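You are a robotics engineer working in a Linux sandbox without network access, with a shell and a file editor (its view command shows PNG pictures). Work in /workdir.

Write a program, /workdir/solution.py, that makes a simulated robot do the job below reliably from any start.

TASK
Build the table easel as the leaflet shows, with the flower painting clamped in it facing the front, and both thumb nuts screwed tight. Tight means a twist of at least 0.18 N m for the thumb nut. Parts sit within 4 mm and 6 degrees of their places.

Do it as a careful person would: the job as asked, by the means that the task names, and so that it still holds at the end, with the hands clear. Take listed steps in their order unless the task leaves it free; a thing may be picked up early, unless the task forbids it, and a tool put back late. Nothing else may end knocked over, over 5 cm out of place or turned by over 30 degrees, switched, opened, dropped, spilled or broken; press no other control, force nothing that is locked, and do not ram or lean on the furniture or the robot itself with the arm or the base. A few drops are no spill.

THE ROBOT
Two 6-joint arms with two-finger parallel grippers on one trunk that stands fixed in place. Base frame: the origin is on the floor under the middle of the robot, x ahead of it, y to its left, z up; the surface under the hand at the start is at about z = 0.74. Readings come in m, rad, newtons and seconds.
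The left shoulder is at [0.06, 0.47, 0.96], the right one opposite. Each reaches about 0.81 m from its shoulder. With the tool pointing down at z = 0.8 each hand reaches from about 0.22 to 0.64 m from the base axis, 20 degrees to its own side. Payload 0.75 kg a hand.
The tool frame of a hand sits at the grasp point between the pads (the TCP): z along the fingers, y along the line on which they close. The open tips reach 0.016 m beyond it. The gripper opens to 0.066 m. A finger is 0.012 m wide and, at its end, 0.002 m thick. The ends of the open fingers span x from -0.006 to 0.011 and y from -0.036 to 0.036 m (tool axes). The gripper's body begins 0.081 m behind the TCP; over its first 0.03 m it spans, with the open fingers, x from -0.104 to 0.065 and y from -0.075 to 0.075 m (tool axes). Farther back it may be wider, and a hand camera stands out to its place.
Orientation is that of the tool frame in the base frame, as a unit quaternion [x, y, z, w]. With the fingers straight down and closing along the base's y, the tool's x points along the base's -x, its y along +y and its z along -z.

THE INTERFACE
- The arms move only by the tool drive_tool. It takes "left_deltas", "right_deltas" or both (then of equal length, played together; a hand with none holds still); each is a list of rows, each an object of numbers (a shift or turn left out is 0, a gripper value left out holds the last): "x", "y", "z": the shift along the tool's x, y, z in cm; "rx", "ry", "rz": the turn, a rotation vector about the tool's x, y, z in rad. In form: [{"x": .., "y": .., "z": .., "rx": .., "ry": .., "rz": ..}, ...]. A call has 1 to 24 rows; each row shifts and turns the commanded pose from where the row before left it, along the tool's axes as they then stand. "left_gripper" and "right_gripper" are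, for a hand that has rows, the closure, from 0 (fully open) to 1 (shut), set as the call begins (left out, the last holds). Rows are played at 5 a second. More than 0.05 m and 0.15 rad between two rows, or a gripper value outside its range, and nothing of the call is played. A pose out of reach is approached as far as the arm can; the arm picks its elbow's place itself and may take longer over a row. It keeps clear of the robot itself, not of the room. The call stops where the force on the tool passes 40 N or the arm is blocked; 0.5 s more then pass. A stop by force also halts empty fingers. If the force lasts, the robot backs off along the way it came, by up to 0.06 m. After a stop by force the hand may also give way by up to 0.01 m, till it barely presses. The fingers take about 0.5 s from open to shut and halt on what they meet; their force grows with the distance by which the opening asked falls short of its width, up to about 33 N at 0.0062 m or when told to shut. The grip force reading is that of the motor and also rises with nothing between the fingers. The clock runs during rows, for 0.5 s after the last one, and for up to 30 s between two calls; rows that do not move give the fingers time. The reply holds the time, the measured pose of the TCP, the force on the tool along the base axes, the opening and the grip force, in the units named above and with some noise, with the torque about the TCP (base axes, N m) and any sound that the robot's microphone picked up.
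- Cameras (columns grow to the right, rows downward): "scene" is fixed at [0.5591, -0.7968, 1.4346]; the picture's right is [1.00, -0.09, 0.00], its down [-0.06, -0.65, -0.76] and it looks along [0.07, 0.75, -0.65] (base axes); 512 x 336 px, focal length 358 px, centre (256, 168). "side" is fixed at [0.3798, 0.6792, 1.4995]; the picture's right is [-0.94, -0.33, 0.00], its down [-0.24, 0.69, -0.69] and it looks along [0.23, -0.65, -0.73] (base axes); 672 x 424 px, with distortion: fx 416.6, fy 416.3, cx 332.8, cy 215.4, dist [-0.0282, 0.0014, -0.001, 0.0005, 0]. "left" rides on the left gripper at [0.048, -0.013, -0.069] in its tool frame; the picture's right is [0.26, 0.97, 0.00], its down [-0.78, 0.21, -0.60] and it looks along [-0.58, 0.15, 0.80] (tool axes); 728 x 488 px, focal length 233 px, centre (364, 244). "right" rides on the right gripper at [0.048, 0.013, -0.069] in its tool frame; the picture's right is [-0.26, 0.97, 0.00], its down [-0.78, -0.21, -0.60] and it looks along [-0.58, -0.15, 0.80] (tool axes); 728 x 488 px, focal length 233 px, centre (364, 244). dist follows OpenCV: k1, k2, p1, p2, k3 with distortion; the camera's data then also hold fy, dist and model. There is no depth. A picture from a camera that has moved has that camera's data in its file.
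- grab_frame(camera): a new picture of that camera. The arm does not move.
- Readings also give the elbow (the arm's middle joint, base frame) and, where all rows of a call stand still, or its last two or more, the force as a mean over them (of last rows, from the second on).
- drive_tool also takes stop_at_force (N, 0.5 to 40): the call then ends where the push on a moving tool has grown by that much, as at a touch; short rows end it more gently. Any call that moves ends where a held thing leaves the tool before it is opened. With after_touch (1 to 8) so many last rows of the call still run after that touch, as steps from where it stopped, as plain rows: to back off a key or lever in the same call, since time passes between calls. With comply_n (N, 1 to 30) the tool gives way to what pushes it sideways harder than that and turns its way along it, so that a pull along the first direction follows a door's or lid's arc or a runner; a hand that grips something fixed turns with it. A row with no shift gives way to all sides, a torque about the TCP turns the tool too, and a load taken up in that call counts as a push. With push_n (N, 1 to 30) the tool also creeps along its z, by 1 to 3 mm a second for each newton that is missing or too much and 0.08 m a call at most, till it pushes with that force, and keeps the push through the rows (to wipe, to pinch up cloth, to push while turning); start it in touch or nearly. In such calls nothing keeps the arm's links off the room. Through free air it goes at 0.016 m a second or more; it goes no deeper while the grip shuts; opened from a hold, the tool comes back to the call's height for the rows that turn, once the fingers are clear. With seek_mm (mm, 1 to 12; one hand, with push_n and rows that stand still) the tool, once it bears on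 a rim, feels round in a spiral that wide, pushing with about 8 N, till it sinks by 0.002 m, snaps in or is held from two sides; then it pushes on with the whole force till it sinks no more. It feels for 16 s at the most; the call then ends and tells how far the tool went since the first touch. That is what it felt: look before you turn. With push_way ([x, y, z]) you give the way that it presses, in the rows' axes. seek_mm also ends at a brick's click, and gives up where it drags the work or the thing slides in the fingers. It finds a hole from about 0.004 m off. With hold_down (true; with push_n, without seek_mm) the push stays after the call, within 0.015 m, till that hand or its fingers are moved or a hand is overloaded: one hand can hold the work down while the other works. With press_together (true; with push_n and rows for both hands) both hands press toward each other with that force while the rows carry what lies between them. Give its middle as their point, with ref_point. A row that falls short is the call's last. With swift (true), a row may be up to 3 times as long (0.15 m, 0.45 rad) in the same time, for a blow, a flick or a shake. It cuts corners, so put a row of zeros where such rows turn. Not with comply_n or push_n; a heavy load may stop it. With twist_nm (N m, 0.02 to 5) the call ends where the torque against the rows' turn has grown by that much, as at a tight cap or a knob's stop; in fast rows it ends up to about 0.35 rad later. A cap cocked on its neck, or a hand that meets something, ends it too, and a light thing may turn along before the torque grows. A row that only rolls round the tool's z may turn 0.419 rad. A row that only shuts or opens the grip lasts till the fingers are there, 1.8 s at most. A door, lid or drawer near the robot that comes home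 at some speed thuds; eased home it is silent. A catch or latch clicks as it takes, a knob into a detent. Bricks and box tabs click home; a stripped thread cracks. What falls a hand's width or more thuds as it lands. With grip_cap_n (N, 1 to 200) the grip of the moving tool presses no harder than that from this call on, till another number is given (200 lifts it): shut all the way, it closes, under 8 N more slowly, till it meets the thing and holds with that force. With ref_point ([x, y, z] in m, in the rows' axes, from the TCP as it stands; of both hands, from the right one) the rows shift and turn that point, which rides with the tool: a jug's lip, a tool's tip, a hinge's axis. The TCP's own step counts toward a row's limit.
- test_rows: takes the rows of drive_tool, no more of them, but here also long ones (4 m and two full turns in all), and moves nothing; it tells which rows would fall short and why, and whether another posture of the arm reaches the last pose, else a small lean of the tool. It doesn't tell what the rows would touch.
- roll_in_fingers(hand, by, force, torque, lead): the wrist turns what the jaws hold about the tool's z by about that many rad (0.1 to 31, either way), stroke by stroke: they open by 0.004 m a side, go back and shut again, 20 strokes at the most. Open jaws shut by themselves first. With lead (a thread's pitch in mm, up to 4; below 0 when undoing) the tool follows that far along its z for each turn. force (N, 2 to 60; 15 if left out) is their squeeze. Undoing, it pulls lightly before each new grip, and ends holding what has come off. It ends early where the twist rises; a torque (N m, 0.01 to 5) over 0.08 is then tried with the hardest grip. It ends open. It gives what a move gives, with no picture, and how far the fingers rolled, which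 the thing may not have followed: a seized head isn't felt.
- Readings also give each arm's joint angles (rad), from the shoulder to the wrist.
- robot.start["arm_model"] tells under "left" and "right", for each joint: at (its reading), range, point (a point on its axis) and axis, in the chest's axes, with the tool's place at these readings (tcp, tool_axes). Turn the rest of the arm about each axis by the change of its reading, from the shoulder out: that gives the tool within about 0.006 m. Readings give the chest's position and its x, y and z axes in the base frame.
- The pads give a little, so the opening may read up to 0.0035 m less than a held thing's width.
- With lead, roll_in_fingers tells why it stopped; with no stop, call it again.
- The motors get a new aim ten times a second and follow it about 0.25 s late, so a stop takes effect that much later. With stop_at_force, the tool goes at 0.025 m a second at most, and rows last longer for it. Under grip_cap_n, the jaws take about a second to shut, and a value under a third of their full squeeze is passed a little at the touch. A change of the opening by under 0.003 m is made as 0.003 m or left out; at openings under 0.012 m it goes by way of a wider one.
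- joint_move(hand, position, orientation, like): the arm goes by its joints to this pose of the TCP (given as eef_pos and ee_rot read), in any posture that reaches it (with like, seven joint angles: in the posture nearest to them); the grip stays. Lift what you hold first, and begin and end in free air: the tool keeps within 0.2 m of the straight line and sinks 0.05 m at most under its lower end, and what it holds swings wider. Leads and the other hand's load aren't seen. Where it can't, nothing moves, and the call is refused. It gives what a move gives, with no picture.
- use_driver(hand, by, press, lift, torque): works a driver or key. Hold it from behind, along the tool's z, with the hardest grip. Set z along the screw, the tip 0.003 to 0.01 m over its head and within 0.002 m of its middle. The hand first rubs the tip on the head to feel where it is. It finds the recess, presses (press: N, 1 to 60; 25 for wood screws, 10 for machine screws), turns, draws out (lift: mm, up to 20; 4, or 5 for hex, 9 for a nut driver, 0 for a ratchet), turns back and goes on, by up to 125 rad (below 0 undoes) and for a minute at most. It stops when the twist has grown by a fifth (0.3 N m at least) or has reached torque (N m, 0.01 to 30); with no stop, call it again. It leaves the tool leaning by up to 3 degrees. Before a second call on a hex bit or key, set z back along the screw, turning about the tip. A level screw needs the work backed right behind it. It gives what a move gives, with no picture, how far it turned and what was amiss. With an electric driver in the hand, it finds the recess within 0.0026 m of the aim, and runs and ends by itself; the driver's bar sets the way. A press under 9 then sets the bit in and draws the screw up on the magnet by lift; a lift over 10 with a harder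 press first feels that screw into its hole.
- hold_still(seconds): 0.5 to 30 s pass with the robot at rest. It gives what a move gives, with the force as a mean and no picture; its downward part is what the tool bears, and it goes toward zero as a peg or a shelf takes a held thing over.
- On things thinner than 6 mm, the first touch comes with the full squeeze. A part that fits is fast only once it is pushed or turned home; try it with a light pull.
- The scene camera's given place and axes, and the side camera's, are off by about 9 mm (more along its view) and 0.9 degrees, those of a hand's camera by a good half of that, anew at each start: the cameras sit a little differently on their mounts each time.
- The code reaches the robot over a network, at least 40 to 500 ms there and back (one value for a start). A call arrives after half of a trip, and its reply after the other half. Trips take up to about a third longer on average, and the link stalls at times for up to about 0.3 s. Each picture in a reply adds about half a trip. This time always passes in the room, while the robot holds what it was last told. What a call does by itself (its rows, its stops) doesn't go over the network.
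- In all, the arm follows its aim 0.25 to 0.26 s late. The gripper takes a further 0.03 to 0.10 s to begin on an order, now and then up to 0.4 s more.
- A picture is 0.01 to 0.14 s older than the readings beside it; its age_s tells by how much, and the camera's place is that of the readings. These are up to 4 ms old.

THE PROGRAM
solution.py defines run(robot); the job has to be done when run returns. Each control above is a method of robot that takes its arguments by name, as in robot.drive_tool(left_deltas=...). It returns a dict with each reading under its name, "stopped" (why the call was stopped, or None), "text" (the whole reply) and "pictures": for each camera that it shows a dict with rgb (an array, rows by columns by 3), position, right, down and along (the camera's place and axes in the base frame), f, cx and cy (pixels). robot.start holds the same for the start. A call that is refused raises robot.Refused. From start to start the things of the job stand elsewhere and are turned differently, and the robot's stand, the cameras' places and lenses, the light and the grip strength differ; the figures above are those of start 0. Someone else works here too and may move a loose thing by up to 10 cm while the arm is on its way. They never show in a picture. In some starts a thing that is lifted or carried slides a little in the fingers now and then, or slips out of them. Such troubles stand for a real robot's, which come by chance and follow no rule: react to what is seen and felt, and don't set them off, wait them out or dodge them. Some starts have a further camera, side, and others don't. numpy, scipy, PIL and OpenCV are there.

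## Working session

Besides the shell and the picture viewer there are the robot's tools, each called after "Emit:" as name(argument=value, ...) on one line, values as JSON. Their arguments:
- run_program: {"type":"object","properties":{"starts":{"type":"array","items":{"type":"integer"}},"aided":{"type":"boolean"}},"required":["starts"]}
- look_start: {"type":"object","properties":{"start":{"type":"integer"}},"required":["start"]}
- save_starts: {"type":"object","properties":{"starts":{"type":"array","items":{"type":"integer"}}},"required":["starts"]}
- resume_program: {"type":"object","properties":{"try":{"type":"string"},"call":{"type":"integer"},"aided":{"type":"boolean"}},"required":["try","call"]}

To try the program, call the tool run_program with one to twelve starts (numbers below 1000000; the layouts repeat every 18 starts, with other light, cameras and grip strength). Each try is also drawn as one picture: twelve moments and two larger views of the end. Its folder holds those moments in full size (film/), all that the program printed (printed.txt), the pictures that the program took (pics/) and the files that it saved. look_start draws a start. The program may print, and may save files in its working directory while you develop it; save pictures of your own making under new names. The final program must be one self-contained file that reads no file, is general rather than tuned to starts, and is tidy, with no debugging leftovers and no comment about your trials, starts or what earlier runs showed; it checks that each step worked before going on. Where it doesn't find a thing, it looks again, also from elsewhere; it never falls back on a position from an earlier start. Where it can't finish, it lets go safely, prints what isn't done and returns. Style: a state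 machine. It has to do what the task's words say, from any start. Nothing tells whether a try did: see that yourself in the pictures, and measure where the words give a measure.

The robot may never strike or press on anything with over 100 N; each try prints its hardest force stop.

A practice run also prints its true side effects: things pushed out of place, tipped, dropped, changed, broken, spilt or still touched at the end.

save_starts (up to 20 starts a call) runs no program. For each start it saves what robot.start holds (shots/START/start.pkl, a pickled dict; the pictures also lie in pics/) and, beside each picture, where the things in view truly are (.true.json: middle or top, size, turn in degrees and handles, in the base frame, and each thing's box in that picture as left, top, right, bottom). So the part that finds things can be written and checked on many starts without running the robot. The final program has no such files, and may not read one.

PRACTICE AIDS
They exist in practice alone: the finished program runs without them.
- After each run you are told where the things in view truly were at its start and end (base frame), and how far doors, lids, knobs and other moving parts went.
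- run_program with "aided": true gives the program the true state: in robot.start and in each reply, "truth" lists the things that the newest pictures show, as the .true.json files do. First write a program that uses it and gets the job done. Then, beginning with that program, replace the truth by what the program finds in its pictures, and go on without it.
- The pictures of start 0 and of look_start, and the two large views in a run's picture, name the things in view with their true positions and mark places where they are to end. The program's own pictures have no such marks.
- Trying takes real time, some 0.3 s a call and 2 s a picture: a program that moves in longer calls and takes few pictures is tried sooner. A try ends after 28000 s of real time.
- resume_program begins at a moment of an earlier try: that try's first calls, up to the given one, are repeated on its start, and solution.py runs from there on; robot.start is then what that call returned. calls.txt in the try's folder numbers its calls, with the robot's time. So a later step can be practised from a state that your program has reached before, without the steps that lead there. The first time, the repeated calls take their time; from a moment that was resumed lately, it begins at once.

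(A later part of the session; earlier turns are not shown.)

```bash
cd /workdir && cat src/i_plan.py src/j_hands.py src/l_fasten.py
```

```text
# ---------------------------------------------------------------- planning grasps

PADS = np.array([3.65, 0, 11]) * MM  # where the finger tips bear, in the tool's frame
HOVER, LIFT, NOTCH = 6 * MM, 30 * MM, 7.5 * DEG


class Grasp:
    """A tool pose T in a part's frame, with the width that it spans and how poor a hold it gives.

    Fingers that come at a lean turn the part as they shut; seated is the tool's pose after that.
    """

    def __init__(self, seated, width, cost=0.0, lean=0.0):
        self.seated, self.width, self.cost, self.lean = seated, width, cost + abs(lean) / 2, lean
        self.T = seated @ pose(PADS) @ turn(X, lean * DEG) @ pose(-PADS)


def grasps(part, leans=(0,)):
    out = []
    for point, closing, width, cost in part.grips:
        for y in (closing, -closing):
            for angle in np.arange(0, 360, 7.5) * DEG:
                z = rot(y * angle) @ np.roll(closing, 1)
                R = np.column_stack([np.cross(y, z), y, z])
                out += [Grasp(pose(np.array(point) * MM - R @ PADS, R), width * MM, cost, lean) for lean in leans]
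    return out


def line(T, shift, step=12 * MM):
    """Poses from T to T moved by shift."""
    count = int(norm(shift) / step) + 2
    return np.array([shifted(T, shift * k) for k in np.linspace(0, 1, count)])


def awkwardness(arm, tools):
    """The cost of ways (rows of tool poses): an arm is clumsy near its limits, stretched, or with a straight wrist."""
    Q, margin = arm.chain.solve(tools)
    cost = 3 * ramp(margin, 0.08, 0) ** 2 + 2 * ramp(Q[..., 2], 1.1, 0.5) ** 2 + ramp(Q[..., 4], 0.6, 0.2) ** 2
    lowest = (tools[..., 2, :3] @ HOUSING_BALLS[:, :3].T - HOUSING_BALLS[:, 3]).min(-1) + tools[..., 2, 3]
    fair = (margin.min(-1) > 0.005) & (lowest.min(-1) > TABLE_Z) & (np.abs(np.diff(Q, axis=-2)).max((-1, -2)) < 1.2)
    return np.where(fair, cost.max(-1), np.inf)


def cramp(room):
    return np.inf if room < 1 * MM else 3 * ramp(room, 8 * MM, 1 * MM) ** 2


def way_out(arm, T, opening, ignore=(), length=35 * MM):
    """The shift that takes the open hand off T with the most room, and that room."""
    best, back = (None, -np.inf), -T[:3, 2]
    for way in (back, unit(back + Z), Z):
        Q, margin = arm.chain.solve(line(T, way * length, 7 * MM))
        if margin.min() > 0:
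            room = arm.clearance(Q, opening, ignore, load=False, other=False, enough=9 * MM).min()
            if room > best[1] + 0.5 * MM:
                best = way * length, room
            if room > 8 * MM or room < -4 * MM and way is back and arm.clearance(Q[0], opening, ignore, False, False) < 0:
                break
    return best


def gape(grasp):
    return min(grasp.width + 16 * MM, FULL_OPENING)


def ways_to(arm, part, path, holds):
    """For each grasp and each turn that leaves the part alike: the tool's way along the part's path, and its cost."""
    tools = np.array(path)[None, None] @ part.alike[None, :, None] @ np.array(holds)[:, None, None]
    return tools, awkwardness(arm, tools)


def roomiest(arm, part, grasp, tools, costs, resting):
    """The cheapest of some ways with room for the hand; each way begins where the hand is open. Cost and number."""
    best, ignore = (np.inf, None), () if resting else [part]
    opening = gape(grasp) if resting else min(grasp.width + 8 * MM, FULL_OPENING)
    for k in np.argsort(costs)[:18]:
        if costs[k] >= best[0]:
            break
        room = way_out(arm, tools[k, 0], opening, ignore)[1]
        if room > 1 * MM:
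            Q = arm.chain.solve(tools[k, 1:])[0]
            room = min(room, arm.clearance(Q, grasp.width, [part], False, False, 9 * MM).min())
        best = min(best, (costs[k] + cramp(room), k), key=lambda b: b[0])
    return best


def plan(arms, part, path, leans=(0,), extra=lambda arm, tools: 0):
    """The best arm and grasp to take a part from where it lies along a path (listed from its end), or None."""
    holds, options, best = grasps(part, leans), [], (np.inf, None)
    for arm in arms:
        picks = ways_to(arm, part, line(part.T, Z * LIFT, LIFT), [g.T for g in holds])
        places = ways_to(arm, part, path, [g.seated for g in holds])
        costs = places[1] + extra(arm, places[0])
        for k, grasp in enumerate(holds):
            options.append((grasp.cost + picks[1][k].min() + costs[k].min(), arm, grasp,
                            picks[0][k], picks[1][k], places[0][k], costs[k]))
    for bound, arm, grasp, pick_tools, pick_costs, place_tools, place_costs in sorted(options, key=lambda o: o[0]):
        if bound >= best[0]:
            break
        cost, pick = roomiest(arm, part, grasp, pick_tools, pick_costs, True)
        if cost + grasp.cost + place_costs.min() < best[0]:
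            more, place = roomiest(arm, part, grasp, place_tools, place_costs, False)
            if grasp.cost + cost + more < best[0]:
                best = grasp.cost + cost + more, (arm, grasp, pick, place)
    return best


def resting_places(world, part, dice):
    """Poses at which the part would lie level and free, on the boards or on the table between them."""
    inside = around(world.worktop(), 5 * MM)
    eye = world.worktop().mean(0) + 30 * Z
    rays = unit(np.c_[AREA[inside], np.full(inside.sum(), TABLE_Z)] - eye)
    heights = np.zeros(inside.shape, np.float32)
    others = [p for p in world.known() if p is not part]
    heights[inside] = np.maximum(eye[2] + rays[:, 2] * cast(others, eye, rays)[0], TABLE_Z)
    corners = apply(part.rests[0], part.shape.corners)
    foot, half = np.r_[(corners.min(0) + corners.max(0))[:2] / 2, corners[:, 2].min()], np.ptp(corners, axis=0)[:2] / 2
    places = []
    for yaw in heading(world.home[:3, 0]) + np.arange(0, 360, 7.5) * DEG:
        out = footprint(half, yaw, 8 * MM).max(-1)
        core = footprint(np.minimum(half, 0.7 * half.max() + 8 * MM), yaw, 8 * MM).max(-1)
        top = cv2.dilate(heights, (out < 7 * MM).astype(np.uint8))
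        bottom = cv2.erode(heights, (core < 4 * MM).astype(np.uint8))
        cells = np.argwhere((top - bottom < 2.5 * MM) & (np.abs(top - TABLE_Z) < 12 * MM))
        for i, j in dice.permutation(cells)[:12]:
            spot = np.r_[AREA[i, j], (top[i, j] + bottom[i, j]) / 2]
            places.append(pose(spot, about(2, yaw)) @ pose(-foot) @ part.rests[0])
    return np.array(places).reshape(-1, 4, 4)


def costs_at(places, arm, part, grasp):
    tools = places[:, None] @ part.alike @ grasp.T
    return awkwardness(arm, np.stack([tools, tools + pose(Z * LIFT) - np.eye(4)], axis=2)).min(1)


def linking_costs(places, arms, part, path, resting):
    """For each resting place, about what it costs to move the part between there and a path with one grasp."""
    holds, least = grasps(part), np.full(len(places), np.inf)
    for arm in arms:
        tools, costs = ways_to(arm, part, path, [g.T for g in holds])
        order = [k for k in np.argsort(costs.min(1)) if costs[k].min() < np.inf]
        for k in order[::len(order) // 120 + 1]:
            cost = holds[k].cost + roomiest(arm, part, holds[k], tools[k], costs[k], resting)[0]
            if cost < np.inf:
                least = np.minimum(least, cost + costs_at(places, arm, part, holds[k]))
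    return least


def sweep(arm, nut, hold):
    """The longest stroke with which a hand can turn a nut clockwise: tool poses in the nut's frame."""
    middle = heading(nut.T[:3, 3] - arm.chain.shoulder) - heading((nut.T @ hold)[:3, 2])
    stroke = np.array([turn(Z, middle - a) @ hold for a in np.arange(-16, 17) * NOTCH])
    tools = nut.T @ stroke
    Q = arm.chain.solve(tools)[0]
    good = awkwardness(arm, np.stack([tools[:-1], tools[1:]], axis=1)) < 2
    good &= np.abs(np.diff(Q, axis=0)).max(1) < 0.4
    if good.any():
        good[good] = arm.clearance(Q[1:][good], 42 * MM, [nut], False, False, 9 * MM) > 2.5 * MM
    first, last = max(np.flatnonzero(np.diff(np.r_[0, good, 0])).reshape(-1, 2), key=np.ptp, default=(0, 0))
    return stroke[first:last + 1]


def pokes():
    """Poses of a shut hand whose tip bears low on a pin's head under the ledge, in the upright's frame."""
    tip, out = np.array([(x, y, 16) for x in (-1.2, 8.5) for y in (-1.8, 1.8)]) * MM, []
    for yaw, pitch, roll in np.mgrid[-36:37:9, 2:15:4, -90:91:30].reshape(3, -1).T * DEG:
        R = about(2, yaw) @ about(1, pitch) @ about(0, roll) @ np.column_stack([-Z, Y, X])
        ends = tip @ R.T
        out.append(pose(np.array([-23, 0, 66]) * MM - [ends[:, 0].max(), ends[:, 1].mean(), ends[:, 2].max()], R))
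    return np.array(out)


# ---------------------------------------------------------------- taking and placing

class Hands(Eyes):
    """Grasps parts and brings them home, with the other hand's camera as a second eye."""

    def reach(self, arm, part, grasp, sigma):
        """Bring the open hand round a part, looking on the way."""
        out = way_out(arm, part.T @ grasp.T, gape(grasp))[0]
        arm.set_jaws(gape(grasp))
        arm.travel(arm.chain.solve(shifted(part.T @ grasp.T, out))[0])
        for share, wide in ((0.5, True), (0.0, False)):
            view, before = arm.view(), part.middle()
            match = refit(part, [view], self.world, sigma, wide, exact=1) * min(1, 0.3 + filled(part, [view], self.world))
            log('reach', part.name, round(match, 2), (part.middle() - before) / MM, gap(shifted(part.T @ grasp.T, out * (1 if wide else 0.5)), arm.T) / UNITS)  # dev
            snap('reach', [view], self.world, 2, at=part.T @ grasp.T @ [*PADS, 1], half=150)  # dev
            if match < 0.4 or norm(part.middle() - before) > 12 * MM:
                raise Trouble(f'the {part.name} is no longer where it was')
            goal = shifted(part.T @ grasp.T, out * share)
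            arm.slide(goal, 6 * MM)
            arm.settle(goal, (1.5, 1.5) if share else (1.2, 0.8, 1.0, 1.5, 1.5, 1.5))
            sigma = (1.5, 1)
        log('at grasp', gap(goal, arm.T) / UNITS)  # dev

    def shut(self, arm, part, grasp, **options):
        arm.set_jaws(0, 6, **options)
        log('shut', arm.opening / MM, self.robot.last[arm.side + '_grip_force'])  # dev
        if not -5 * MM < arm.opening - grasp.width < (4 + abs(grasp.lean) / 2) * MM:
            raise Trouble(f'the fingers shut to {arm.opening / MM:.0f} mm on the {part.name}')
        arm.hold(part)

    def in_fingers(self, arm, doubt=1.0):
        """The slack of a held part: the fingers centre it between them, but it may slide and swing there."""
        pads, part = arm.T @ pose(PADS), arm.held
        spot = apply(inv(part.T), pads[:3, 3])
        if len(part.alike) > 2:
            across, middle = unit(part.T[:3, :3].T @ pads[:3, 1] * [1, 1, 0]), np.zeros(3)
        else:
            across, middle = self.grasp.seated[:3, 1], apply(self.grasp.seated, PADS)
        centred = pose(spot + across * ((middle - spot) @ across), part.T[:3, :3].T @ pads[:3, :3])
        centred[:3, :3] = rot(np.cross(centred[:3, 1], across)) @ centred[:3, :3]
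        return Slack([part], (doubt, 0.3, doubt, 1.2, 2 * doubt, 1.0), pads, pads @ inv(centred))

    def find_in_fingers(self, arm, views):
        """Fit the held part where it was, and where a wide search puts it; keep the clearly better of the two."""
        part, known, results = arm.held, self.world.known(), []
        for doubt in (1, 4):
            if doubt > 1:
                hunt(views, self.in_fingers(arm, doubt), known)
            share, points = fit(views, [part], [self.in_fingers(arm, 1)] + jitter(views, 1), known)[part]
            results.append((share - 0.12 * (doubt > 1), part.T))
            if share > 0.75:
                break
        before = arm.grip  # dev
        share, part.T = max(results, key=lambda r: r[0])
        arm.hold(part)
        log('hold', [round(float(r[0]), 2) for r in results], points, mm(pose(-PADS) @ arm.grip @ inv(before) @ pose(PADS)))  # dev
        return share

    def let_go(self, arm, part, extra=8 * MM):
        arm.hold(None)
        arm.set_jaws(min(arm.opening + extra, FULL_OPENING))
        out = way_out(arm, arm.T, arm.opening, [part])[0]
        arm.slide(shifted(arm.T, Z * 30 * MM if out is None else out), 5 * MM)

    def watch(self, arm, views, doubt=1.0, unsure=None):
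        """Fit the easel and the held part in pictures, this hand's first. Gives the share of each one's edges found."""
        part, world = arm.held, self.world
        slacks = world.easel_slacks(doubt, unsure) + [Slack([v], (2, 0.4)) for v in views[1:]]
        slacks += [self.in_fingers(arm, doubt)] if part else []
        shares = fit(views, world.easel() + [part] * bool(part), slacks, world.known(), (7, 5, 3, 2, 2))
        if part and shares[part][0] < 0.6 and doubt > 1:
            self.find_in_fingers(arm, views)
        arm.hold(part)
        return shares

    def locate(self, part, views):
        """Fit a built part with little trust in its place. Gives how well it matches, and its error in mm and degrees."""
        share, points = self.watch(views[0].arm, views, 1.0, part)[part]
        error = gap(inv(self.world.place(part, part.side, part.out)) @ part.T @ inv(part.twist), np.eye(4))
        error[2] += part.out
        match = share * min(1, 0.3 + filled(part, views, self.world))
        log('locate', part.name, part.side, match, points, error / UNITS)  # dev
        return match, error / UNITS * [1, 1, 1, 1, 1, len(part.alike) <= 2]

    def second_eye(self, arm, point, axis):
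        """Take the other hand's camera to see a point from across this hand's line of sight."""
        other = arm.other
        sight = unit((arm.T @ arm.mount)[:3, 3] - point)
        home = unit((other.chain.shoulder - point) * [1, 1, 0])
        across = unit(np.cross(axis, sight))
        across *= np.sign(across @ home)
        toward = unit(across + 0.7 * home + 0.5 * axis + 0.25 * Z)
        points = point + 4 * MM * np.array([[0, 0, 0], across, -across, axis, 3 * axis])
        return any(self.look(other, points, distance, toward, spread, but=[arm.held], floor=TABLE_Z + 0.07)
                   for distance, spread in ((0.13, 0.6), (0.18, 0.7), (0.26, 0.8)))


# ---------------------------------------------------------------- states: nuts and pins

TWIST = 0.3  # N m at which a stroke stops; a nut is tight from 0.18 on
PITCH = 1 * MM
PIN_REST = 240  # seconds after which the pins, which creep out under the ledge, are pressed home again


class Fastening(Placing):
    def best_stroke(self, nut):
        holds = [g.T for g in grasps(nut) if g.T[1, 1] > 0 and -0.8 < g.T[2, 2] < -0.3]
        strokes = [(sweep(arm, nut, hold), arm) for arm in self.arms for hold in holds]
        stroke, arm = max(strokes, key=lambda s: min(len(s[0]), 19) - 4 * abs(s[0][0][2, 2] + 0.65)
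                          + 2 * self.troubles * self.dice.random())
        spare = max(len(stroke) - 17, 0) // 2
        return stroke[spare:len(stroke) - spare], arm

    def grip_nut(self):
        """Bring an open hand round the nut, at the start of its longest stroke."""
        nut = self.part
        nut.twist = np.eye(4)
        self.world.rebuild()
        self.stroke, self.arm = self.best_stroke(nut)
        arm, tools = self.arm, nut.T @ self.stroke
        log('stroke', arm.side, len(tools), np.arccos(-tools[0, 2, 2]) / DEG)  # dev
        out = way_out(arm, tools[0], 42 * MM, [nut])[0]
        if len(tools) < 3 or out is None:
            raise Trouble('no hand can turn the thumb nut')
        self.park(arm.other)
        arm.set_jaws(42 * MM)
        arm.travel(arm.chain.solve(shifted(tools[0], out))[0])
        arm.claim = list(arm.chain.solve(tools[::2])[0])
        self.second = self.second_eye(arm, nut.T[:3, 3] - 2 * MM * Z, 0.3 * Z)
        arm.claim = []
        for share in (0.4, 0.0):
            self.see_nut()
            arm.slide(shifted(nut.T @ self.stroke[0], out * share), 6 * MM)
        self.strokes = self.stops = 0
        return 'turn_nut'

    def see_nut(self):
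        nut, views = self.part, self.both_views()
        match, error = self.locate(nut, views)
        snap('nut', views, self.world, 3, at=nut.middle(), half=110)  # dev
        if match < 0.25:
            raise Trouble('the thumb nut does not show on its stud')
        nut.out = float(np.clip(error[2] * MM, 0, nut.fit.mouth))

    def turn_nut(self):
        """One stroke: shut, turn clockwise, open and go back. The nut is tight when it is down and stops two strokes."""
        arm, nut = self.arm, self.part
        frame = pose(nut.T[:3, 3], self.world.place(nut, nut.side)[:3, :3])
        arm.settle(frame @ self.stroke[0], (1.0, 2), frame, 3)
        before, fine = arm.T, nut.out < 1.5 * MM
        angles = np.arange(1, (len(self.stroke) - 1) * (1 + fine) + 1) * NOTCH / (1 + fine)
        tools = np.array([frame @ pose(-Z * MM) @ turn(Z, -angle) @ self.stroke[0] for angle in angles])
        arm.asked = 0
        stopped = not arm.follow(arm.chain.solve(tools)[0], False, ease=False, wait=3, twist_nm=TWIST)
        turned, span, torque = -gap(arm.T, before)[3:] @ frame[:3, 2], arm.opening, arm.torque[2]
        twisted = stopped and 'torque' in arm.halt
        arm.asked = 42 * MM
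        back = [frame @ turn(Z, -angle) @ self.stroke[0] for angle in np.linspace(turned, 0, int(turned / NOTCH) + 2)]
        arm.follow(arm.chain.solve(np.array(back[1:]))[0], wait=3)
        nut.out = max(nut.out - PITCH * turned / (2 * np.pi), 0)
        self.strokes, self.stops = self.strokes + 1, (self.stops + 1) * twisted
        log('turn', self.strokes, turned / DEG, span / MM, torque, nut.out / MM, twisted, round(arm.time))  # dev
        if abs(span - 27 * MM) > 4 * MM or stopped and not twisted:
            raise Trouble(f'a stroke on the thumb nut failed: {arm.halt or "the fingers missed it"}')
        if twisted or self.strokes % 3 == 1:
            self.see_nut()
        if self.stops > 1 and nut.out < 2 * MM:
            self.tight.append(nut)
            self.troubles, nut.out = 0, 0.0
        elif self.stops > 3 or self.strokes * angles[-1] > 20 * np.pi:
            raise Trouble(f'the thumb nut does not come down; it is {nut.out / MM:.1f} mm high')
        elif not self.pins_due(1.3):
            return 'turn_nut'
        self.let_go(arm, nut)
        self.park(arm.other)
        self.park(arm)
        return 'choose'

    def pins_due(self, patience=1.0):
        return [pin for pin, time in self.pressed.items() if self.left.time - time > PIN_REST * patience]

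    def best_poke(self, pin):
        frame, poses, options = self.world.upright_at(pin.side), pokes(), []
        tools = np.stack([frame @ pose(-X * out * MM) @ poses for out in (0, 8, 16, 26)], axis=1)
        for arm in self.arms:
            costs = awkwardness(arm, tools) + np.abs(poses[:, 1, 2]) + self.troubles * self.dice.random(len(poses))
            for k in np.flatnonzero(costs < np.inf):
                room = arm.clearance(arm.chain.solve(tools[k])[0], 0, [pin], False, False, 9 * MM).min()
                options.append((costs[k] + 2 * cramp(room + 1 * MM), arm, poses[k]))
        return min(options, key=lambda o: o[0], default=(np.inf, None, None))

    def press_pin(self):
        """Press a pin home with the tips of the shut fingers."""
        pin, world = self.part, self.world
        cost, arm, poke = self.best_poke(pin)
        log('poke', pin.side, arm and arm.side, cost, poke is not None and poke[:3, :3].T.ravel())  # dev
        if cost == np.inf:
            raise Trouble('no finger can reach the stop pin')
        self.arm = arm

        def tool(out):
            return world.upright_at(pin.side) @ pose(-X * out) @ poke

        self.park(arm.other)
        arm.set_jaws(0)
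        arm.travel(arm.chain.solve(tool(26 * MM))[0])
        for out in (26 * MM, 14 * MM):
            arm.settle(tool(out), (2, 2))
            view = arm.view()
            self.locate(pin, [view])
            snap('poke', [view], world, 3, at=pin.middle(), half=110)  # dev
        for out in (11, 8, 6, 4, 2, 0, -2, -3):
            arm.follow([arm.chain.solve(tool(out * MM))[0]], out > 5, ease=False)
            left = -(inv(tool(0)) @ arm.T)[:3, 3] @ poke[0, :3]
            log('  poke', out, poke[:3, :3] @ (inv(tool(0)) @ arm.T)[:3, 3] / MM)  # dev
            if left < -1 * MM:
                break
        arm.slide(tool(25 * MM), 6 * MM)
        world.rebuild()
        match, error = self.locate(pin, [arm.view()])
        if left > 2 * MM or match > 0.45 and error[2] > 2.5:
            raise Trouble('the stop pin does not go home')
        self.pressed[pin] = arm.time
        if not self.pins_due(0.5):
            self.park(arm)
        return 'choose'
```

```bash
cd /workdir && cat src/m_job.py src/h_look.py dev/main.py dev/harness.py
```

```text
# ---------------------------------------------------------------- states: the job as a whole

class Job(Fastening):
    """The state machine. A state that meets trouble is followed by recover, and too much of it by give_up."""

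    def __init__(self, robot):
        super().__init__(robot)
        world = self.world
        self.steps = [(world.uprights, 1), (world.uprights, -1), (world.pins, 1), (world.pins, -1), ([world.ledge], 0),
                      ([world.painting], 0), ([world.clamp], 0), ([world.rail], 0), (world.nuts, 1), (world.nuts, -1)]
        self.state, self.failed, self.arm, self.part, self.side = 'survey', None, self.left, None, 0
        self.troubles, self.setbacks, self.lost, self.draws, self.rounds = 0, 0, 0, 0, 0
        self.views, self.tight, self.pressed = [], [], {}
        self.engaged = self.second = self.stopover = False

    def step(self):
        try:
            self.state = getattr(self, self.state)()
        except Exception as trouble:
            print(f'{self.state}: {trouble}')
            log('TROUBLE', trouble if isinstance(trouble, Trouble) else traceback.format_exc())  # dev
            self.failed, self.troubles, self.setbacks = self.state, self.troubles + 1, self.setbacks + 1
            self.state = 'recover' if self.troubles < 9 and self.setbacks < 30 else 'give_up'

    def survey(self):
        world, views = self.world, self.calibrate()
        for arm in self.arms:
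            side = np.sign(arm.chain.shoulder[1])
            spot = square(world.base.T[:3, 3] + [-0.04, 0.28 * side, 0], 0.13)
            for toward in ([-0.35, 0.45 * side, 1], [-0.35, -0.35 * side, 1], [-0.7, 0, 1]):
                views.append(self.look(arm, spot, 0.3, toward, 0.2, floor=TABLE_Z + 0.17))
            self.park(arm)
        world.home, self.views = world.base.T, [view for view in views if view]
        self.account(self.views, 0.04)
        log('found', ' '.join('%s%d' % (p.name[:2], 100 * p.worth if p.T is not None else 0) for p in world.parts))  # dev
        return 'choose'

    def seek(self):
        """Look for what is missing where the cameras have looked least, farther and farther off."""
        world, self.lost = self.world, self.lost + 1
        part = next(p for p in world.parts if p.T is None)
        if self.lost > 20:
            print(f'The {part.name} is nowhere to be found.')
            return 'give_up'
        margin = 0.04 if self.lost < 4 and part.last is None else 0.14
        if part.last is not None and self.lost < 5:
            area = around(part.last, 0.02 + 0.03 * self.lost)
        else:
            area = around(world.worktop(), margin if world.boards[0].T is not None else 0.3)
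        spot = blind_spot(self.views, area & (AREA[..., 0] < 0.7))
        arm, tall = self.nearest(spot), world.painting.T is None
        self.park(arm.other)
        views = self.look_down(arm, spot, 0.07, 0.27 if tall else 0.2, 2, 0.16 if tall else 0.1)
        for other in world.known():
            loose = other not in world.easel() + world.boards and not other.lodged
            if loose and self.failed and sum(shown(view, other, world) > 0.8 for view in views) > 1:
                if judge(other, views, world, (3, 3, 2, 2, 2, 2)) < 0.35:
                    other.lose()
        self.views = views + self.views[:24]
        self.account(self.views, margin)
        log('seek', part.name, spot / MM, ' '.join('%s%d' % (p.name[:2], 100 * p.worth if p.T is not None else 0) for p in world.parts if not p.built))  # dev
        snap('seek', views, world)  # dev
        return 'choose'

    def stand(self):
        """Where the base is to stand: nearer and turned toward the right arm, as far as the other things allow."""
        world, centre = self.world, pose((BASE.low + BASE.high) / 2)
        home, options = world.home @ centre, []
        wanted = np.clip(([0.52, 0.02, 0] - home[:3, 3]) * [1, 0.4, 0], [-0.038, -0.022, 0], [0, 0.022, 0])
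        for x, y, angle in np.mgrid[-40:1:5, -36:37:4, 22:-1:-2].reshape(3, -1).T:
            if np.hypot(x, y) <= 40:
                shift = np.array([x, y, 0]) * MM
                options.append((norm((shift - wanted) * [1, 0.5, 0]) / (8 * MM) + (22 - angle) / 4,
                                nudged(home, np.r_[shift, 0, 0, angle * DEG]) @ inv(centre)))
        room = min(6 * MM, world.room(world.base, world.base.T))
        for _, goal in sorted(options, key=lambda o: o[0]):
            if all(world.room(world.base, nudged(world.base.T, gap(goal, world.base.T) * k)) >= room for k in (1, 0.6, 0.3)):
                return goal
        return world.home

    def base_astray(self, limits=(45 * MM, 27 * DEG)):
        centre = pose((BASE.low + BASE.high) / 2)
        d = gap(self.world.base.T @ centre, self.world.home @ centre)
        return norm(d[:2]) > limits[0] or abs(d[5]) > limits[1]

    def draw_base(self):
        """Slide the base a little way over the table, so that both arms reach all of the easel."""
        world, base, options = self.world, self.world.base, []
        goal = self.stand()
        path = np.array([nudged(base.T, gap(goal, base.T) * k) for k in np.linspace(0, 1, 5)])
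        for arm in self.arms:
            holds = grasps(base)
            tools, costs = ways_to(arm, base, path, [g.T for g in holds])
            options += [(costs[k, 0] + abs(g.T[2, 2] + 0.7) + 0.3 * self.troubles * self.dice.random(), arm, g, tools[k],
                         costs[k]) for k, g in enumerate(holds)]
        for _, arm, self.grasp, tools, costs in sorted(options, key=lambda o: o[0]):
            if roomiest(arm, base, self.grasp, tools, costs, True)[0] < 5:
                break
        else:
            raise Trouble('no hand can take hold of the base')
        log('drag', arm.side, mm(self.grasp.T), mm(inv(world.home) @ goal))  # dev
        self.arm, self.part = arm, base
        self.park(arm.other)
        self.reach(arm, base, self.grasp, (3, 1))
        self.shut(arm, base, self.grasp)
        lead = np.zeros(6)
        for stage in range(7):
            d = gap(goal, base.T) * [1, 1, 0, 0, 0, 1]
            if norm(d[:2]) < 3 * MM and abs(d[5]) < 1.5 * DEG:
                break
            lead[:2] += 0.5 * d[:2] * (stage > 0) * min(1, 8 * MM / norm(d[:2]))
            arm.slide(nudged(base.T, 0.75 * d + lead) @ inv(arm.grip), 4 * MM, False, base.T[:3, 3])
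            log('dragged', mm(inv(world.home) @ base.T))  # dev
        arm.follow([arm.q], False)
        world.rebuild()
        self.let_go(arm, base, 20 * MM)
        self.find_easel(arm)
        d = gap(goal, base.T)
        self.draws += 1 if self.draws or norm(d[:2]) < 8 * MM and abs(d[5]) < 4 * DEG else 0.5
        self.park(arm)
        return 'choose'

    def choose(self):
        """Decide what comes next."""
        world = self.world
        if any(p.T is None for p in world.parts):
            return 'seek'
        if self.draws < 1 or self.draws < 5 and self.base_astray():
            return 'draw_base'
        if world.ledge.built and not self.pressed:
            self.pressed = {pin: self.left.time for pin in world.pins}
        loose = [nut for nut in world.nuts if nut.built and nut not in self.tight]
        due = self.pins_due(0.5) if self.part in self.pressed or self.pins_due() else []
        if due or loose:
            self.part = (due + loose)[0]
            return 'press_pin' if due else 'grip_nut'
        if not self.steps:
            return 'inspect'
        parts, self.side = self.steps[0]
        parts = [p for p in parts if p.lodged] or [p for p in parts if not p.built]
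        cost, best, self.part = min(((*self.direct_plan(p), p) for p in parts), key=lambda p: p[0])
        self.arm = best[0] if best else self.nearest(self.part.middle())
        if not self.part.sure:
            return 'spot'
        other = self.stopover_plan(self.part) if cost > 6 and not self.part.lodged else (np.inf, None)
        self.stopover = other[0] + 3 < cost
        if min(cost, other[0]) == np.inf:
            self.part.sure = False
            raise Trouble(f'no arm can bring the {self.part.name} to its place')
        self.arm, self.grasp, pick, _ = other[1] if self.stopover else best
        self.part.T = self.part.T @ self.part.alike[pick]
        log('plan', self.part.name, self.arm.side, cost, other[0], self.grasp.lean, apply(self.grasp.T, PADS) / MM, (self.part.T @ self.grasp.T)[:3, :3].T.ravel())  # dev
        return 'take'

    def inspect(self):
        """A last look at the whole easel, with the pins freshly pressed."""
        if self.pins_due(0.3):
            self.part = self.pins_due(0.3)[0]
            return 'press_pin'
        views = self.face(self.world.painting)
        for part in self.world.easel()[1:]:
            match, error = self.locate(part, views)
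            if match > 0.45 and np.any(np.abs(error) > [4, 4, 4, 6, 6, 6]):
                print(f'The {part.name} is not quite in its place.')
        snap('inspect', views, self.world)  # dev
        for arm in self.arms[::-1]:
            self.park(arm)
        if self.base_astray() and self.draws < 5:
            return 'draw_base'
        print('The easel is built and both thumb nuts are tight.')
        return None

    def recover(self):
        """Get the hand free, and learn what the trouble has changed."""
        world, arm, part, held = self.world, self.arm, self.part, self.arm.held
        for each in self.arms:
            each.claim = []
        if world.home is None:
            return 'survey'
        if held and held is not world.base and arm.opening >= 0.6 * arm.span:
            if self.engaged and self.failed == 'recover':
                return 'release'
            if self.engaged:
                arm.slide(self.tool_for(part.fit.way + HOVER), 5 * MM, False)
                self.engaged = False
                self.note_easel(arm.other)
            return 'carry' if self.failed in ('align', 'enter', 'insert') and self.troubles % 2 else 'set_down'
        self.views, self.lost = [], 0
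        if held or arm.clearance(arm.q, other=False)[0] < 15 * MM:
            self.let_go(arm, part, 12 * MM if held or arm.opening > 5 * MM or not part.built else 0)
        if self.engaged:
            return 'check'
        if held and held is not world.base:
            held.lose()
        if self.failed not in ('spot', 'take', 'seek', 'choose'):
            self.park(arm.other)
            self.note_easel(arm)
        return 'choose'

    def give_up(self):
        """Put down what is held, clear the hands and say what is left."""
        def unload():
            if self.arm.held and self.arm.held is not self.world.base and not self.engaged:
                self.set_down()

        for action in (unload, lambda: self.let_go(self.arm, self.part), lambda: self.park(self.arm),
                       lambda: self.park(self.arm.other)):
            try:
                action()
            except Exception as trouble:
                print(f'give_up: {trouble}')
        left = [f'place the {parts[0].name}' for parts, _ in self.steps] + ['tighten a thumb nut'] * (2 - len(self.tight))
        print('Not done:', ', '.join(left or ['the last check']))
        return None


def run(robot):
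    job = Job(robot)
    while job.state:
        job.step()


# ---------------------------------------------------------------- looking

def square(middle, half):
    return middle + half * np.array([[0, 0, 0], [1, 1, 0], [1, -1, 0], [-1, 1, 0], [-1, -1, 0]])


class Eyes:
    """Takes the hand cameras to where they see something."""

    def __init__(self, robot):
        self.robot, self.world = robot, World()
        self.arms = self.left, self.right = [Arm(side, robot, self.world) for side in ('left', 'right')]
        self.left.other, self.right.other = self.right, self.left
        self.dice = np.random.default_rng(0)

    def vantages(self, arm, points, distance, toward, spread, cost=None, room=20 * MM, but=(), floor=0.0):
        """Joint angles from which the camera sees points past its fingers, the best first."""
        points, count, dice = np.atleast_2d(points), 4000, self.dice
        ways = unit(unit(toward) + spread * dice.normal(size=(count, 3)) * dice.random((count, 1)))
        across = unit(np.cross(ways, dice.normal(size=(count, 3))))
        spots = about(0, -dice.uniform(0.2, 0.6, count)) @ about(1, dice.normal(0, 0.12, count))
        ranges = distance * dice.uniform(0.9, 1.4, count)
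        cameras = np.tile(np.eye(4), (count, 1, 1))
        cameras[:, :3, :3] = np.stack([across, np.cross(-ways, across), -ways], axis=-1) @ spots
        cameras[:, :3, 3] = points.mean(0) + ways * ranges[:, None]
        tools = cameras @ inv(arm.mount)
        Q, margin = arm.chain.solve(tools)
        lens = arm.lens
        pixels = lens.project((points - cameras[:, None, :3, 3]) @ cameras[:, :3, :3])[0]
        fingers = cover(lens, [(b.T, s) for b in arm.gripper(inv(arm.mount))[:2] for s in b.shape.solids], 21)
        hidden = ~lens.inside(pixels, 25) | (sample(fingers.astype(np.uint8), pixels) > 0)
        costs = (1 - ways @ unit(toward)) * 3 / max(spread, 0.3) + 2 * ranges / distance + 4 * hidden.mean(1)
        costs += 0.25 * np.linalg.norm((Q - arm.q) * [1.5, 1.5, 1.5, 1, 1, 0.6], axis=1) if cost is None else cost(Q)
        order = [k for k in np.argsort(costs) if margin[k] > 0.08 and tools[k, 2, 3] > floor]
        bodies = [b for b in self.world.known() + arm.other.gripper(arm.other.T) if b not in but]
        for k in order[:400]:
            sight = points - cameras[k, :3, 3]
            free = cast(bodies, cameras[k, :3, 3], unit(sight))[0] > np.linalg.norm(sight, axis=1) - 10 * MM
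            if free.mean() > 0.74 and arm.clearance(Q[k])[0] >= room:
                yield Q[k]

    def look(self, arm, *wishes, **more):
        """A view from the best vantage that has a free way to it, or None."""
        for q in islice(self.vantages(arm, *wishes, **more), 3):
            corners = arm.route(q)
            if corners:
                arm.travel(q, corners)
                return arm.view()
        return None

    def park(self, arm):
        """Take an arm out of the other one's way, hand down and high."""
        out = unit([1, -0.25 * np.sign(arm.chain.shoulder[1]), 0])
        R = np.column_stack([-out, np.cross(out, -Z), -Z])
        q = arm.chain.solve(pose(arm.chain.shoulder + 0.33 * out + 0.08 * Z, R))[0]
        if norm(q - arm.q) > 0.1:
            arm.travel(q)

    def varied_views(self, arm, point, distance, count, earlier=(), floor=0.0):
        """Views of a point from postures as unlike each other as can be."""
        views = list(earlier)
        for _ in range(count):
            taken = np.array([v.reading for v in views] + [arm.reading])

            def sameness(Q):
                return -2.0 * np.minimum(cdist(Q * [2, 2, 2, 1, 1, 0.7], taken * [2, 2, 2, 1, 1, 0.7]).min(1), 1.6)

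            toward = Z + 0.6 * unit((arm.chain.shoulder - point) * [1, 1, 0])
            view = self.look(arm, square(point, 0.08), distance, toward, 0.8, sameness, but=[self.world.base],
                             floor=floor)
            views += [view] if view else []
        return views[len(earlier):]

    def update(self, views):
        for view in views:
            view.T = view.arm.chain.tool(view.reading + view.arm.offset) @ view.arm.mount
            view.riders, view.gain = view.arm.gripper(inv(view.arm.mount))[:2], view.arm.gain
            view.__dict__.pop('image', None)

    def sight_base(self, view, doubt):
        """The camera's pose in the base's frame, with its spread, or None."""
        base, rest = self.world.base, self.world.base.T
        hunt([view], Slack([base], doubt, view.T), [base])
        slack = Slack([base], (15, 5), view.T)
        share, points = fit([view], [base], [slack], self.world.known(), (12, 8, 6, 4, 3, 2))[base]
        seen, base.T = inv(base.T) @ view.T, rest
        return (view, seen, slack.spread) if share > 0.6 and points > 60 else None

    def calibrate(self):
        """Find the base, and from it and the fingers where the cameras and the hands truly are."""
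        base, views, mounts = self.world.base, [], {}
        for arm in self.arms:
            self.park(arm)
        for middle in ([0.52, 0, TABLE_Z], [0.55, 0.15, TABLE_Z], [0.55, -0.15, TABLE_Z]):
            for arm in self.arms:
                views += self.varied_views(arm, np.array(middle), 0.32, 3, floor=TABLE_Z + 0.2)
                self.park(arm)
                own = [v for v in views if v.arm is arm]
                arm.gain = white_balance(own)
                self.update(own)
                mounts[arm] = fit_mount(arm, own)
                arm.mount = mounts[arm][0]
            self.update(views)
            if any(search(base, [view], self.world, around(np.array(middle), 0.4)) for view in views[::-1]):
                break
        else:
            raise Trouble('the base is nowhere in view')
        self.world.lay(base, base.middle()[:2], about(2, heading(base.T[:3, 0])))
        for doubt in ((6, 2.5), (3, 0.8), None, (2, 0.5)):
            if doubt is None:
                for arm in self.arms:
                    views += self.varied_views(arm, base.middle(), 0.24, 3, [v for v in views if v.arm is arm],
                                               floor=TABLE_Z + 0.15)
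                    self.park(arm)
                continue
            sightings = [s for s in (self.sight_base(view, doubt) for view in views) if s]
            errors = calibrate(self.arms, mounts, sightings, base)
            self.update(views)
        for arm in self.arms:
            if sum(s[0].arm is arm and error < 6 for s, error in zip(sightings, errors)) < 3:
                raise Trouble(f'the {arm.side} camera\'s views of the base do not agree')
        return views

    def nearest(self, point):
        return min(self.arms, key=lambda arm: norm(arm.chain.shoulder - point))

    def look_down(self, arm, point, half, distance, count=2, floor=0.075, but=()):
        """Views of a patch from above, from different sides."""
        back = unit((arm.chain.shoulder - point) * [1, 1, 0])
        aside = self.dice.uniform(0.6, 1.3) * self.dice.choice([-1, 1])
        views = [self.look(arm, square(point, half), distance, Z + 0.6 * about(2, angle) @ back, 0.3, but=but,
                           floor=TABLE_Z + floor) for angle in (aside, -aside, 0)[:count]]
        return [view for view in views if view]

    def account(self, views, margin):
        """Search the views for what is missing, within a margin of the kit and of where it last was."""
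        world, painting, board = self.world, self.world.painting, self.world.boards[1]
        reach = np.min([np.linalg.norm(AREA - arm.chain.shoulder[:2], axis=-1) for arm in self.arms], axis=0) < 0.72
        for part in [p for p in world.parts[1:] if p.T is None]:
            large = part.last is None and (part is painting or part in world.boards)
            area = around(np.vstack([world.worktop()] + [part.last] * (part.last is not None)), 0.35 if large else margin)
            least = 0.35 if part in world.boards else 0.5 if margin < 0.06 else 0.6
            if not search(part, views, world, reach & area, part.T, least) and large:
                return
            if part is painting and part.T is not None:
                if painted(part, -1, views, world) is False or painted(part, 1, views, world):
                    part.T = part.T @ turn(Z, np.pi)
                if large and board.T is None:
                    board.T = part.T @ inv(IN_HOLDER)

    def find_easel(self, arm):
        """Look at the base and set the easel's pose. Gives how far that has changed, as a step in the room."""
        world, base, before = self.world, self.world.base, self.world.base.T
        for attempt in range(3):
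            spot = apply(before, [-0.02, 0, 0.03])
            toward = Z - before[:3, 0] * 0.8 + 0.4 * unit(arm.chain.shoulder - spot) + 0.2 * self.dice.normal(size=3)
            view = self.look(arm, square(spot, 0.07), 0.22 + 0.05 * attempt, toward, 0.3, but=world.easel(),
                             floor=TABLE_Z + 0.13)
            for wide in (False, True) if view else ():
                if wide:
                    base.T = None
                    world.rebuild()
                    if not search(base, [view], world, around(spot, 0.15)):
                        continue
                    world.lay(base, base.middle()[:2], about(2, heading(base.T[:3, 0])))
                    world.rebuild()
                hunt([view], world.easel_slacks(2)[0], world.known())
                share = fit([view], world.easel(), world.easel_slacks(2), world.known())[base][0]
                log('easel', share, mm(base.T), mm(inv(before) @ base.T))  # dev
                if share > 0.6:
                    return base.T @ inv(before)
            base.T = before
            world.rebuild()
        raise Trouble('the base is not to be seen')
def run(robot):
    robot, job = resumed(robot)
    stop = open('/workdir/dev/stop.txt').read().split()
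    if job is None: job = Job(robot)
    else: refresh(job)
    first = True; before = job.setbacks; t0 = time.process_time()
    while job.state:
        name = '%s%d' % (job.state, 10 - len(job.steps))
        if name in stop and not first: break
        if job.setbacks - before > int(stop[0]): break
        if job.state != 'turn_nut': log('==', name, 't=%d' % job.left.time)
        job.step()
        first = False
        if job.state in ('choose', 'recover', 'enter', 'release', 'carry', 'set_down', 'inspect') or job.state == 'turn_nut' and job.strokes % 8 == 0:
            keep = job.views; job.views = job.views[:0 if all(p.T is not None for p in job.world.parts) else 30]
            for v in job.views: v.__dict__.pop('image', None)
            checkpoint(job, '%s%d' % (job.state, 10 - len(job.steps))); job.views = keep
    log('END', job.state, 'setbacks', job.setbacks, 't=%d' % job.left.time, 'cpu %d' % (time.process_time() - t0))


# ================================================================ DEV HARNESS (not part of the final program)
import pickle, time, os, sys, traceback, io
np.set_printoptions(precision=1, suppress=True, linewidth=170)
_LOG = open('log.txt', 'a') if not globals().get('OFFLINE') else sys.stdout
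_ROBOT = [None]
def log(*a):
    r = _ROBOT[0]
    a = [round(float(x), 2) if isinstance(x, (float, np.floating)) else x for x in a]
    print('[%d]' % (r.count if r else 0), *a, file=_LOG, flush=True)
def mm(T): return np.r_[T[:3, 3] * 1000, rotvec(T[:3, :3]) / DEG].round(1)
class Spy:
    def __init__(s, robot, count=0):
        s.robot, s.start, s.Refused, s.count, s.last = robot, robot.start, robot.Refused, count, robot.start
        s.out = open('replies.pkl', 'wb') if not globals().get('OFFLINE') else None
        s.store('start', {}, robot.start); _ROBOT[0] = s; s.truth = robot.start.get('truth')
    def store(s, name, kw, r):
        s.key = _key(r)
        if s.out is None: return
        r = dict(r)
        if r.get('pictures'):
            r['pictures'] = {c: dict(p, rgb=cv2.imencode('.png', p['rgb'], [cv2.IMWRITE_PNG_COMPRESSION, 1])[1]) for c, p in r['pictures'].items()}
        pickle.dump((s.count, name, kw, r), s.out); s.out.flush()
    def __getattr__(s, name):
        f = getattr(s.robot, name)
        def call(**kw):
            r = f(**kw); s.count += 1; s.store(name, kw, r)
            if 'truth' in r: s.truth = r['truth']
            if 'time_s' in r: s.last = r
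            if r.get('stopped') or any('out of reach' in k for k in r): log('STOP', name, r.get('stopped') or [k for k in r if 'out of reach' in k])
            if any('sound' in k or 'hear' in k or 'microphone' in k for k in r): log('SOUND', {k: v for k, v in r.items() if 'sound' in k or 'hear' in k or 'microphone' in k})
            return r
        return call
_SHAPES = {k: v for k, v in list(globals().items()) if isinstance(v, Shape)}
class _P(pickle.Pickler):
    def persistent_id(s, o):
        if isinstance(o, Spy): return ('robot',)
        if isinstance(o, Shape):
            for k, v in _SHAPES.items():
                if v is o: return ('shape', k)
            for k, v in FINGERS.items():
                if v is o: return ('finger', k)
        if isinstance(o, type) and globals().get(o.__name__) is o and o.__module__ == Body.__module__: return ('class', o.__name__)
class _U(pickle.Unpickler):
    def persistent_load(s, k):
        return _ROBOT[0] if k[0] == 'robot' else FINGERS[k[1]] if k[0] == 'finger' else globals()[k[1]]
def _key(r):
    return 'left_eef_pos' in r and '_'.join('%d' % round(1e4 * v) for v in [r['time_s'] / 1000, *r['left_eef_pos'], *r['right_eef_pos']])
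def checkpoint(obj, name):
    if globals().get('OFFLINE'): return
    if not _ROBOT[0].key: _ROBOT[0].hold_still(seconds=0.5)
    with open('cp_%04d_%s@%s.pkl' % (_ROBOT[0].count, name, _ROBOT[0].key), 'wb') as f: _P(f).dump(obj)
def resumed(robot):
    """(spy, state or None)"""
    import glob
    if robot.start.get('time_s') == 0: return Spy(robot), None
    vec = lambda k: np.array(k.split('_'), float) * [3, 1, 1, 1, 1, 1, 1]
    found = glob.glob('/workdir/runs/*/cp_*@*.pkl')
    d = {f: round(norm(vec(f.split('@')[1][:-4]) - vec(_key(robot.start)))) for f in found}
    f = min(found, key=lambda f: (d[f], os.path.dirname(f), os.path.getmtime(f)))
    assert d[f] < 40, ('no checkpoint for this moment', f, d[f])
    spy = Spy(robot, int(os.path.basename(f)[3:7])); log('resumed', f, d[f])
    return spy, restore(f)
def snap(name, views, world, scale=1, cols=2, at=None, half=100, **kw):
    ims = []
    for v in views:
        crop = None
        if at is not None:
            c = np.clip(v.project(at[:3])[0], half, v.size - half); crop = (c[0] - half, c[1] - half, c[0] + half, c[1] + half)
        ims.append(draw(v, world.known(), scale, crop=crop, **kw))
    if not ims: return
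    h = min(i.shape[0] for i in ims)
    cv2.imwrite('%04d_%s.jpg' % (_ROBOT[0].count, name), np.hstack([i[:h] for i in ims]))
def restore(path):
    with open(path, 'rb') as f: return _U(f).load()
_view = Arm.view
def _numbered(s):
    v = _view(s); v.n = _ROBOT[0].count; return v
Arm.view = _numbered
def refresh(E):
    """new static part data into a restored world"""
    fresh = World(); names = [p.name for p in fresh.parts]; E.world.parts.sort(key=lambda p: names.index(p.name))
    for k, v in fresh.__dict__.items(): E.world.__dict__.setdefault(k, v)
    for p, n in zip(E.world.parts, fresh.parts):
        for k, v in n.__dict__.items():
            if k in ('grips', 'alike', 'rests', 'shape', 'material', 'fit', 'play', 'halves') or k not in p.__dict__: setattr(p, k, v)
    for a in E.arms:
        a.__dict__.setdefault('span', a.opening)
        c = Chain(_START0['arm_model'][a.side], np.zeros(3)); a.chain.low, a.chain.high = c.low, c.high
_START0 = pickle.load(open('/workdir/shots/0/start.pkl', 'rb'))
```

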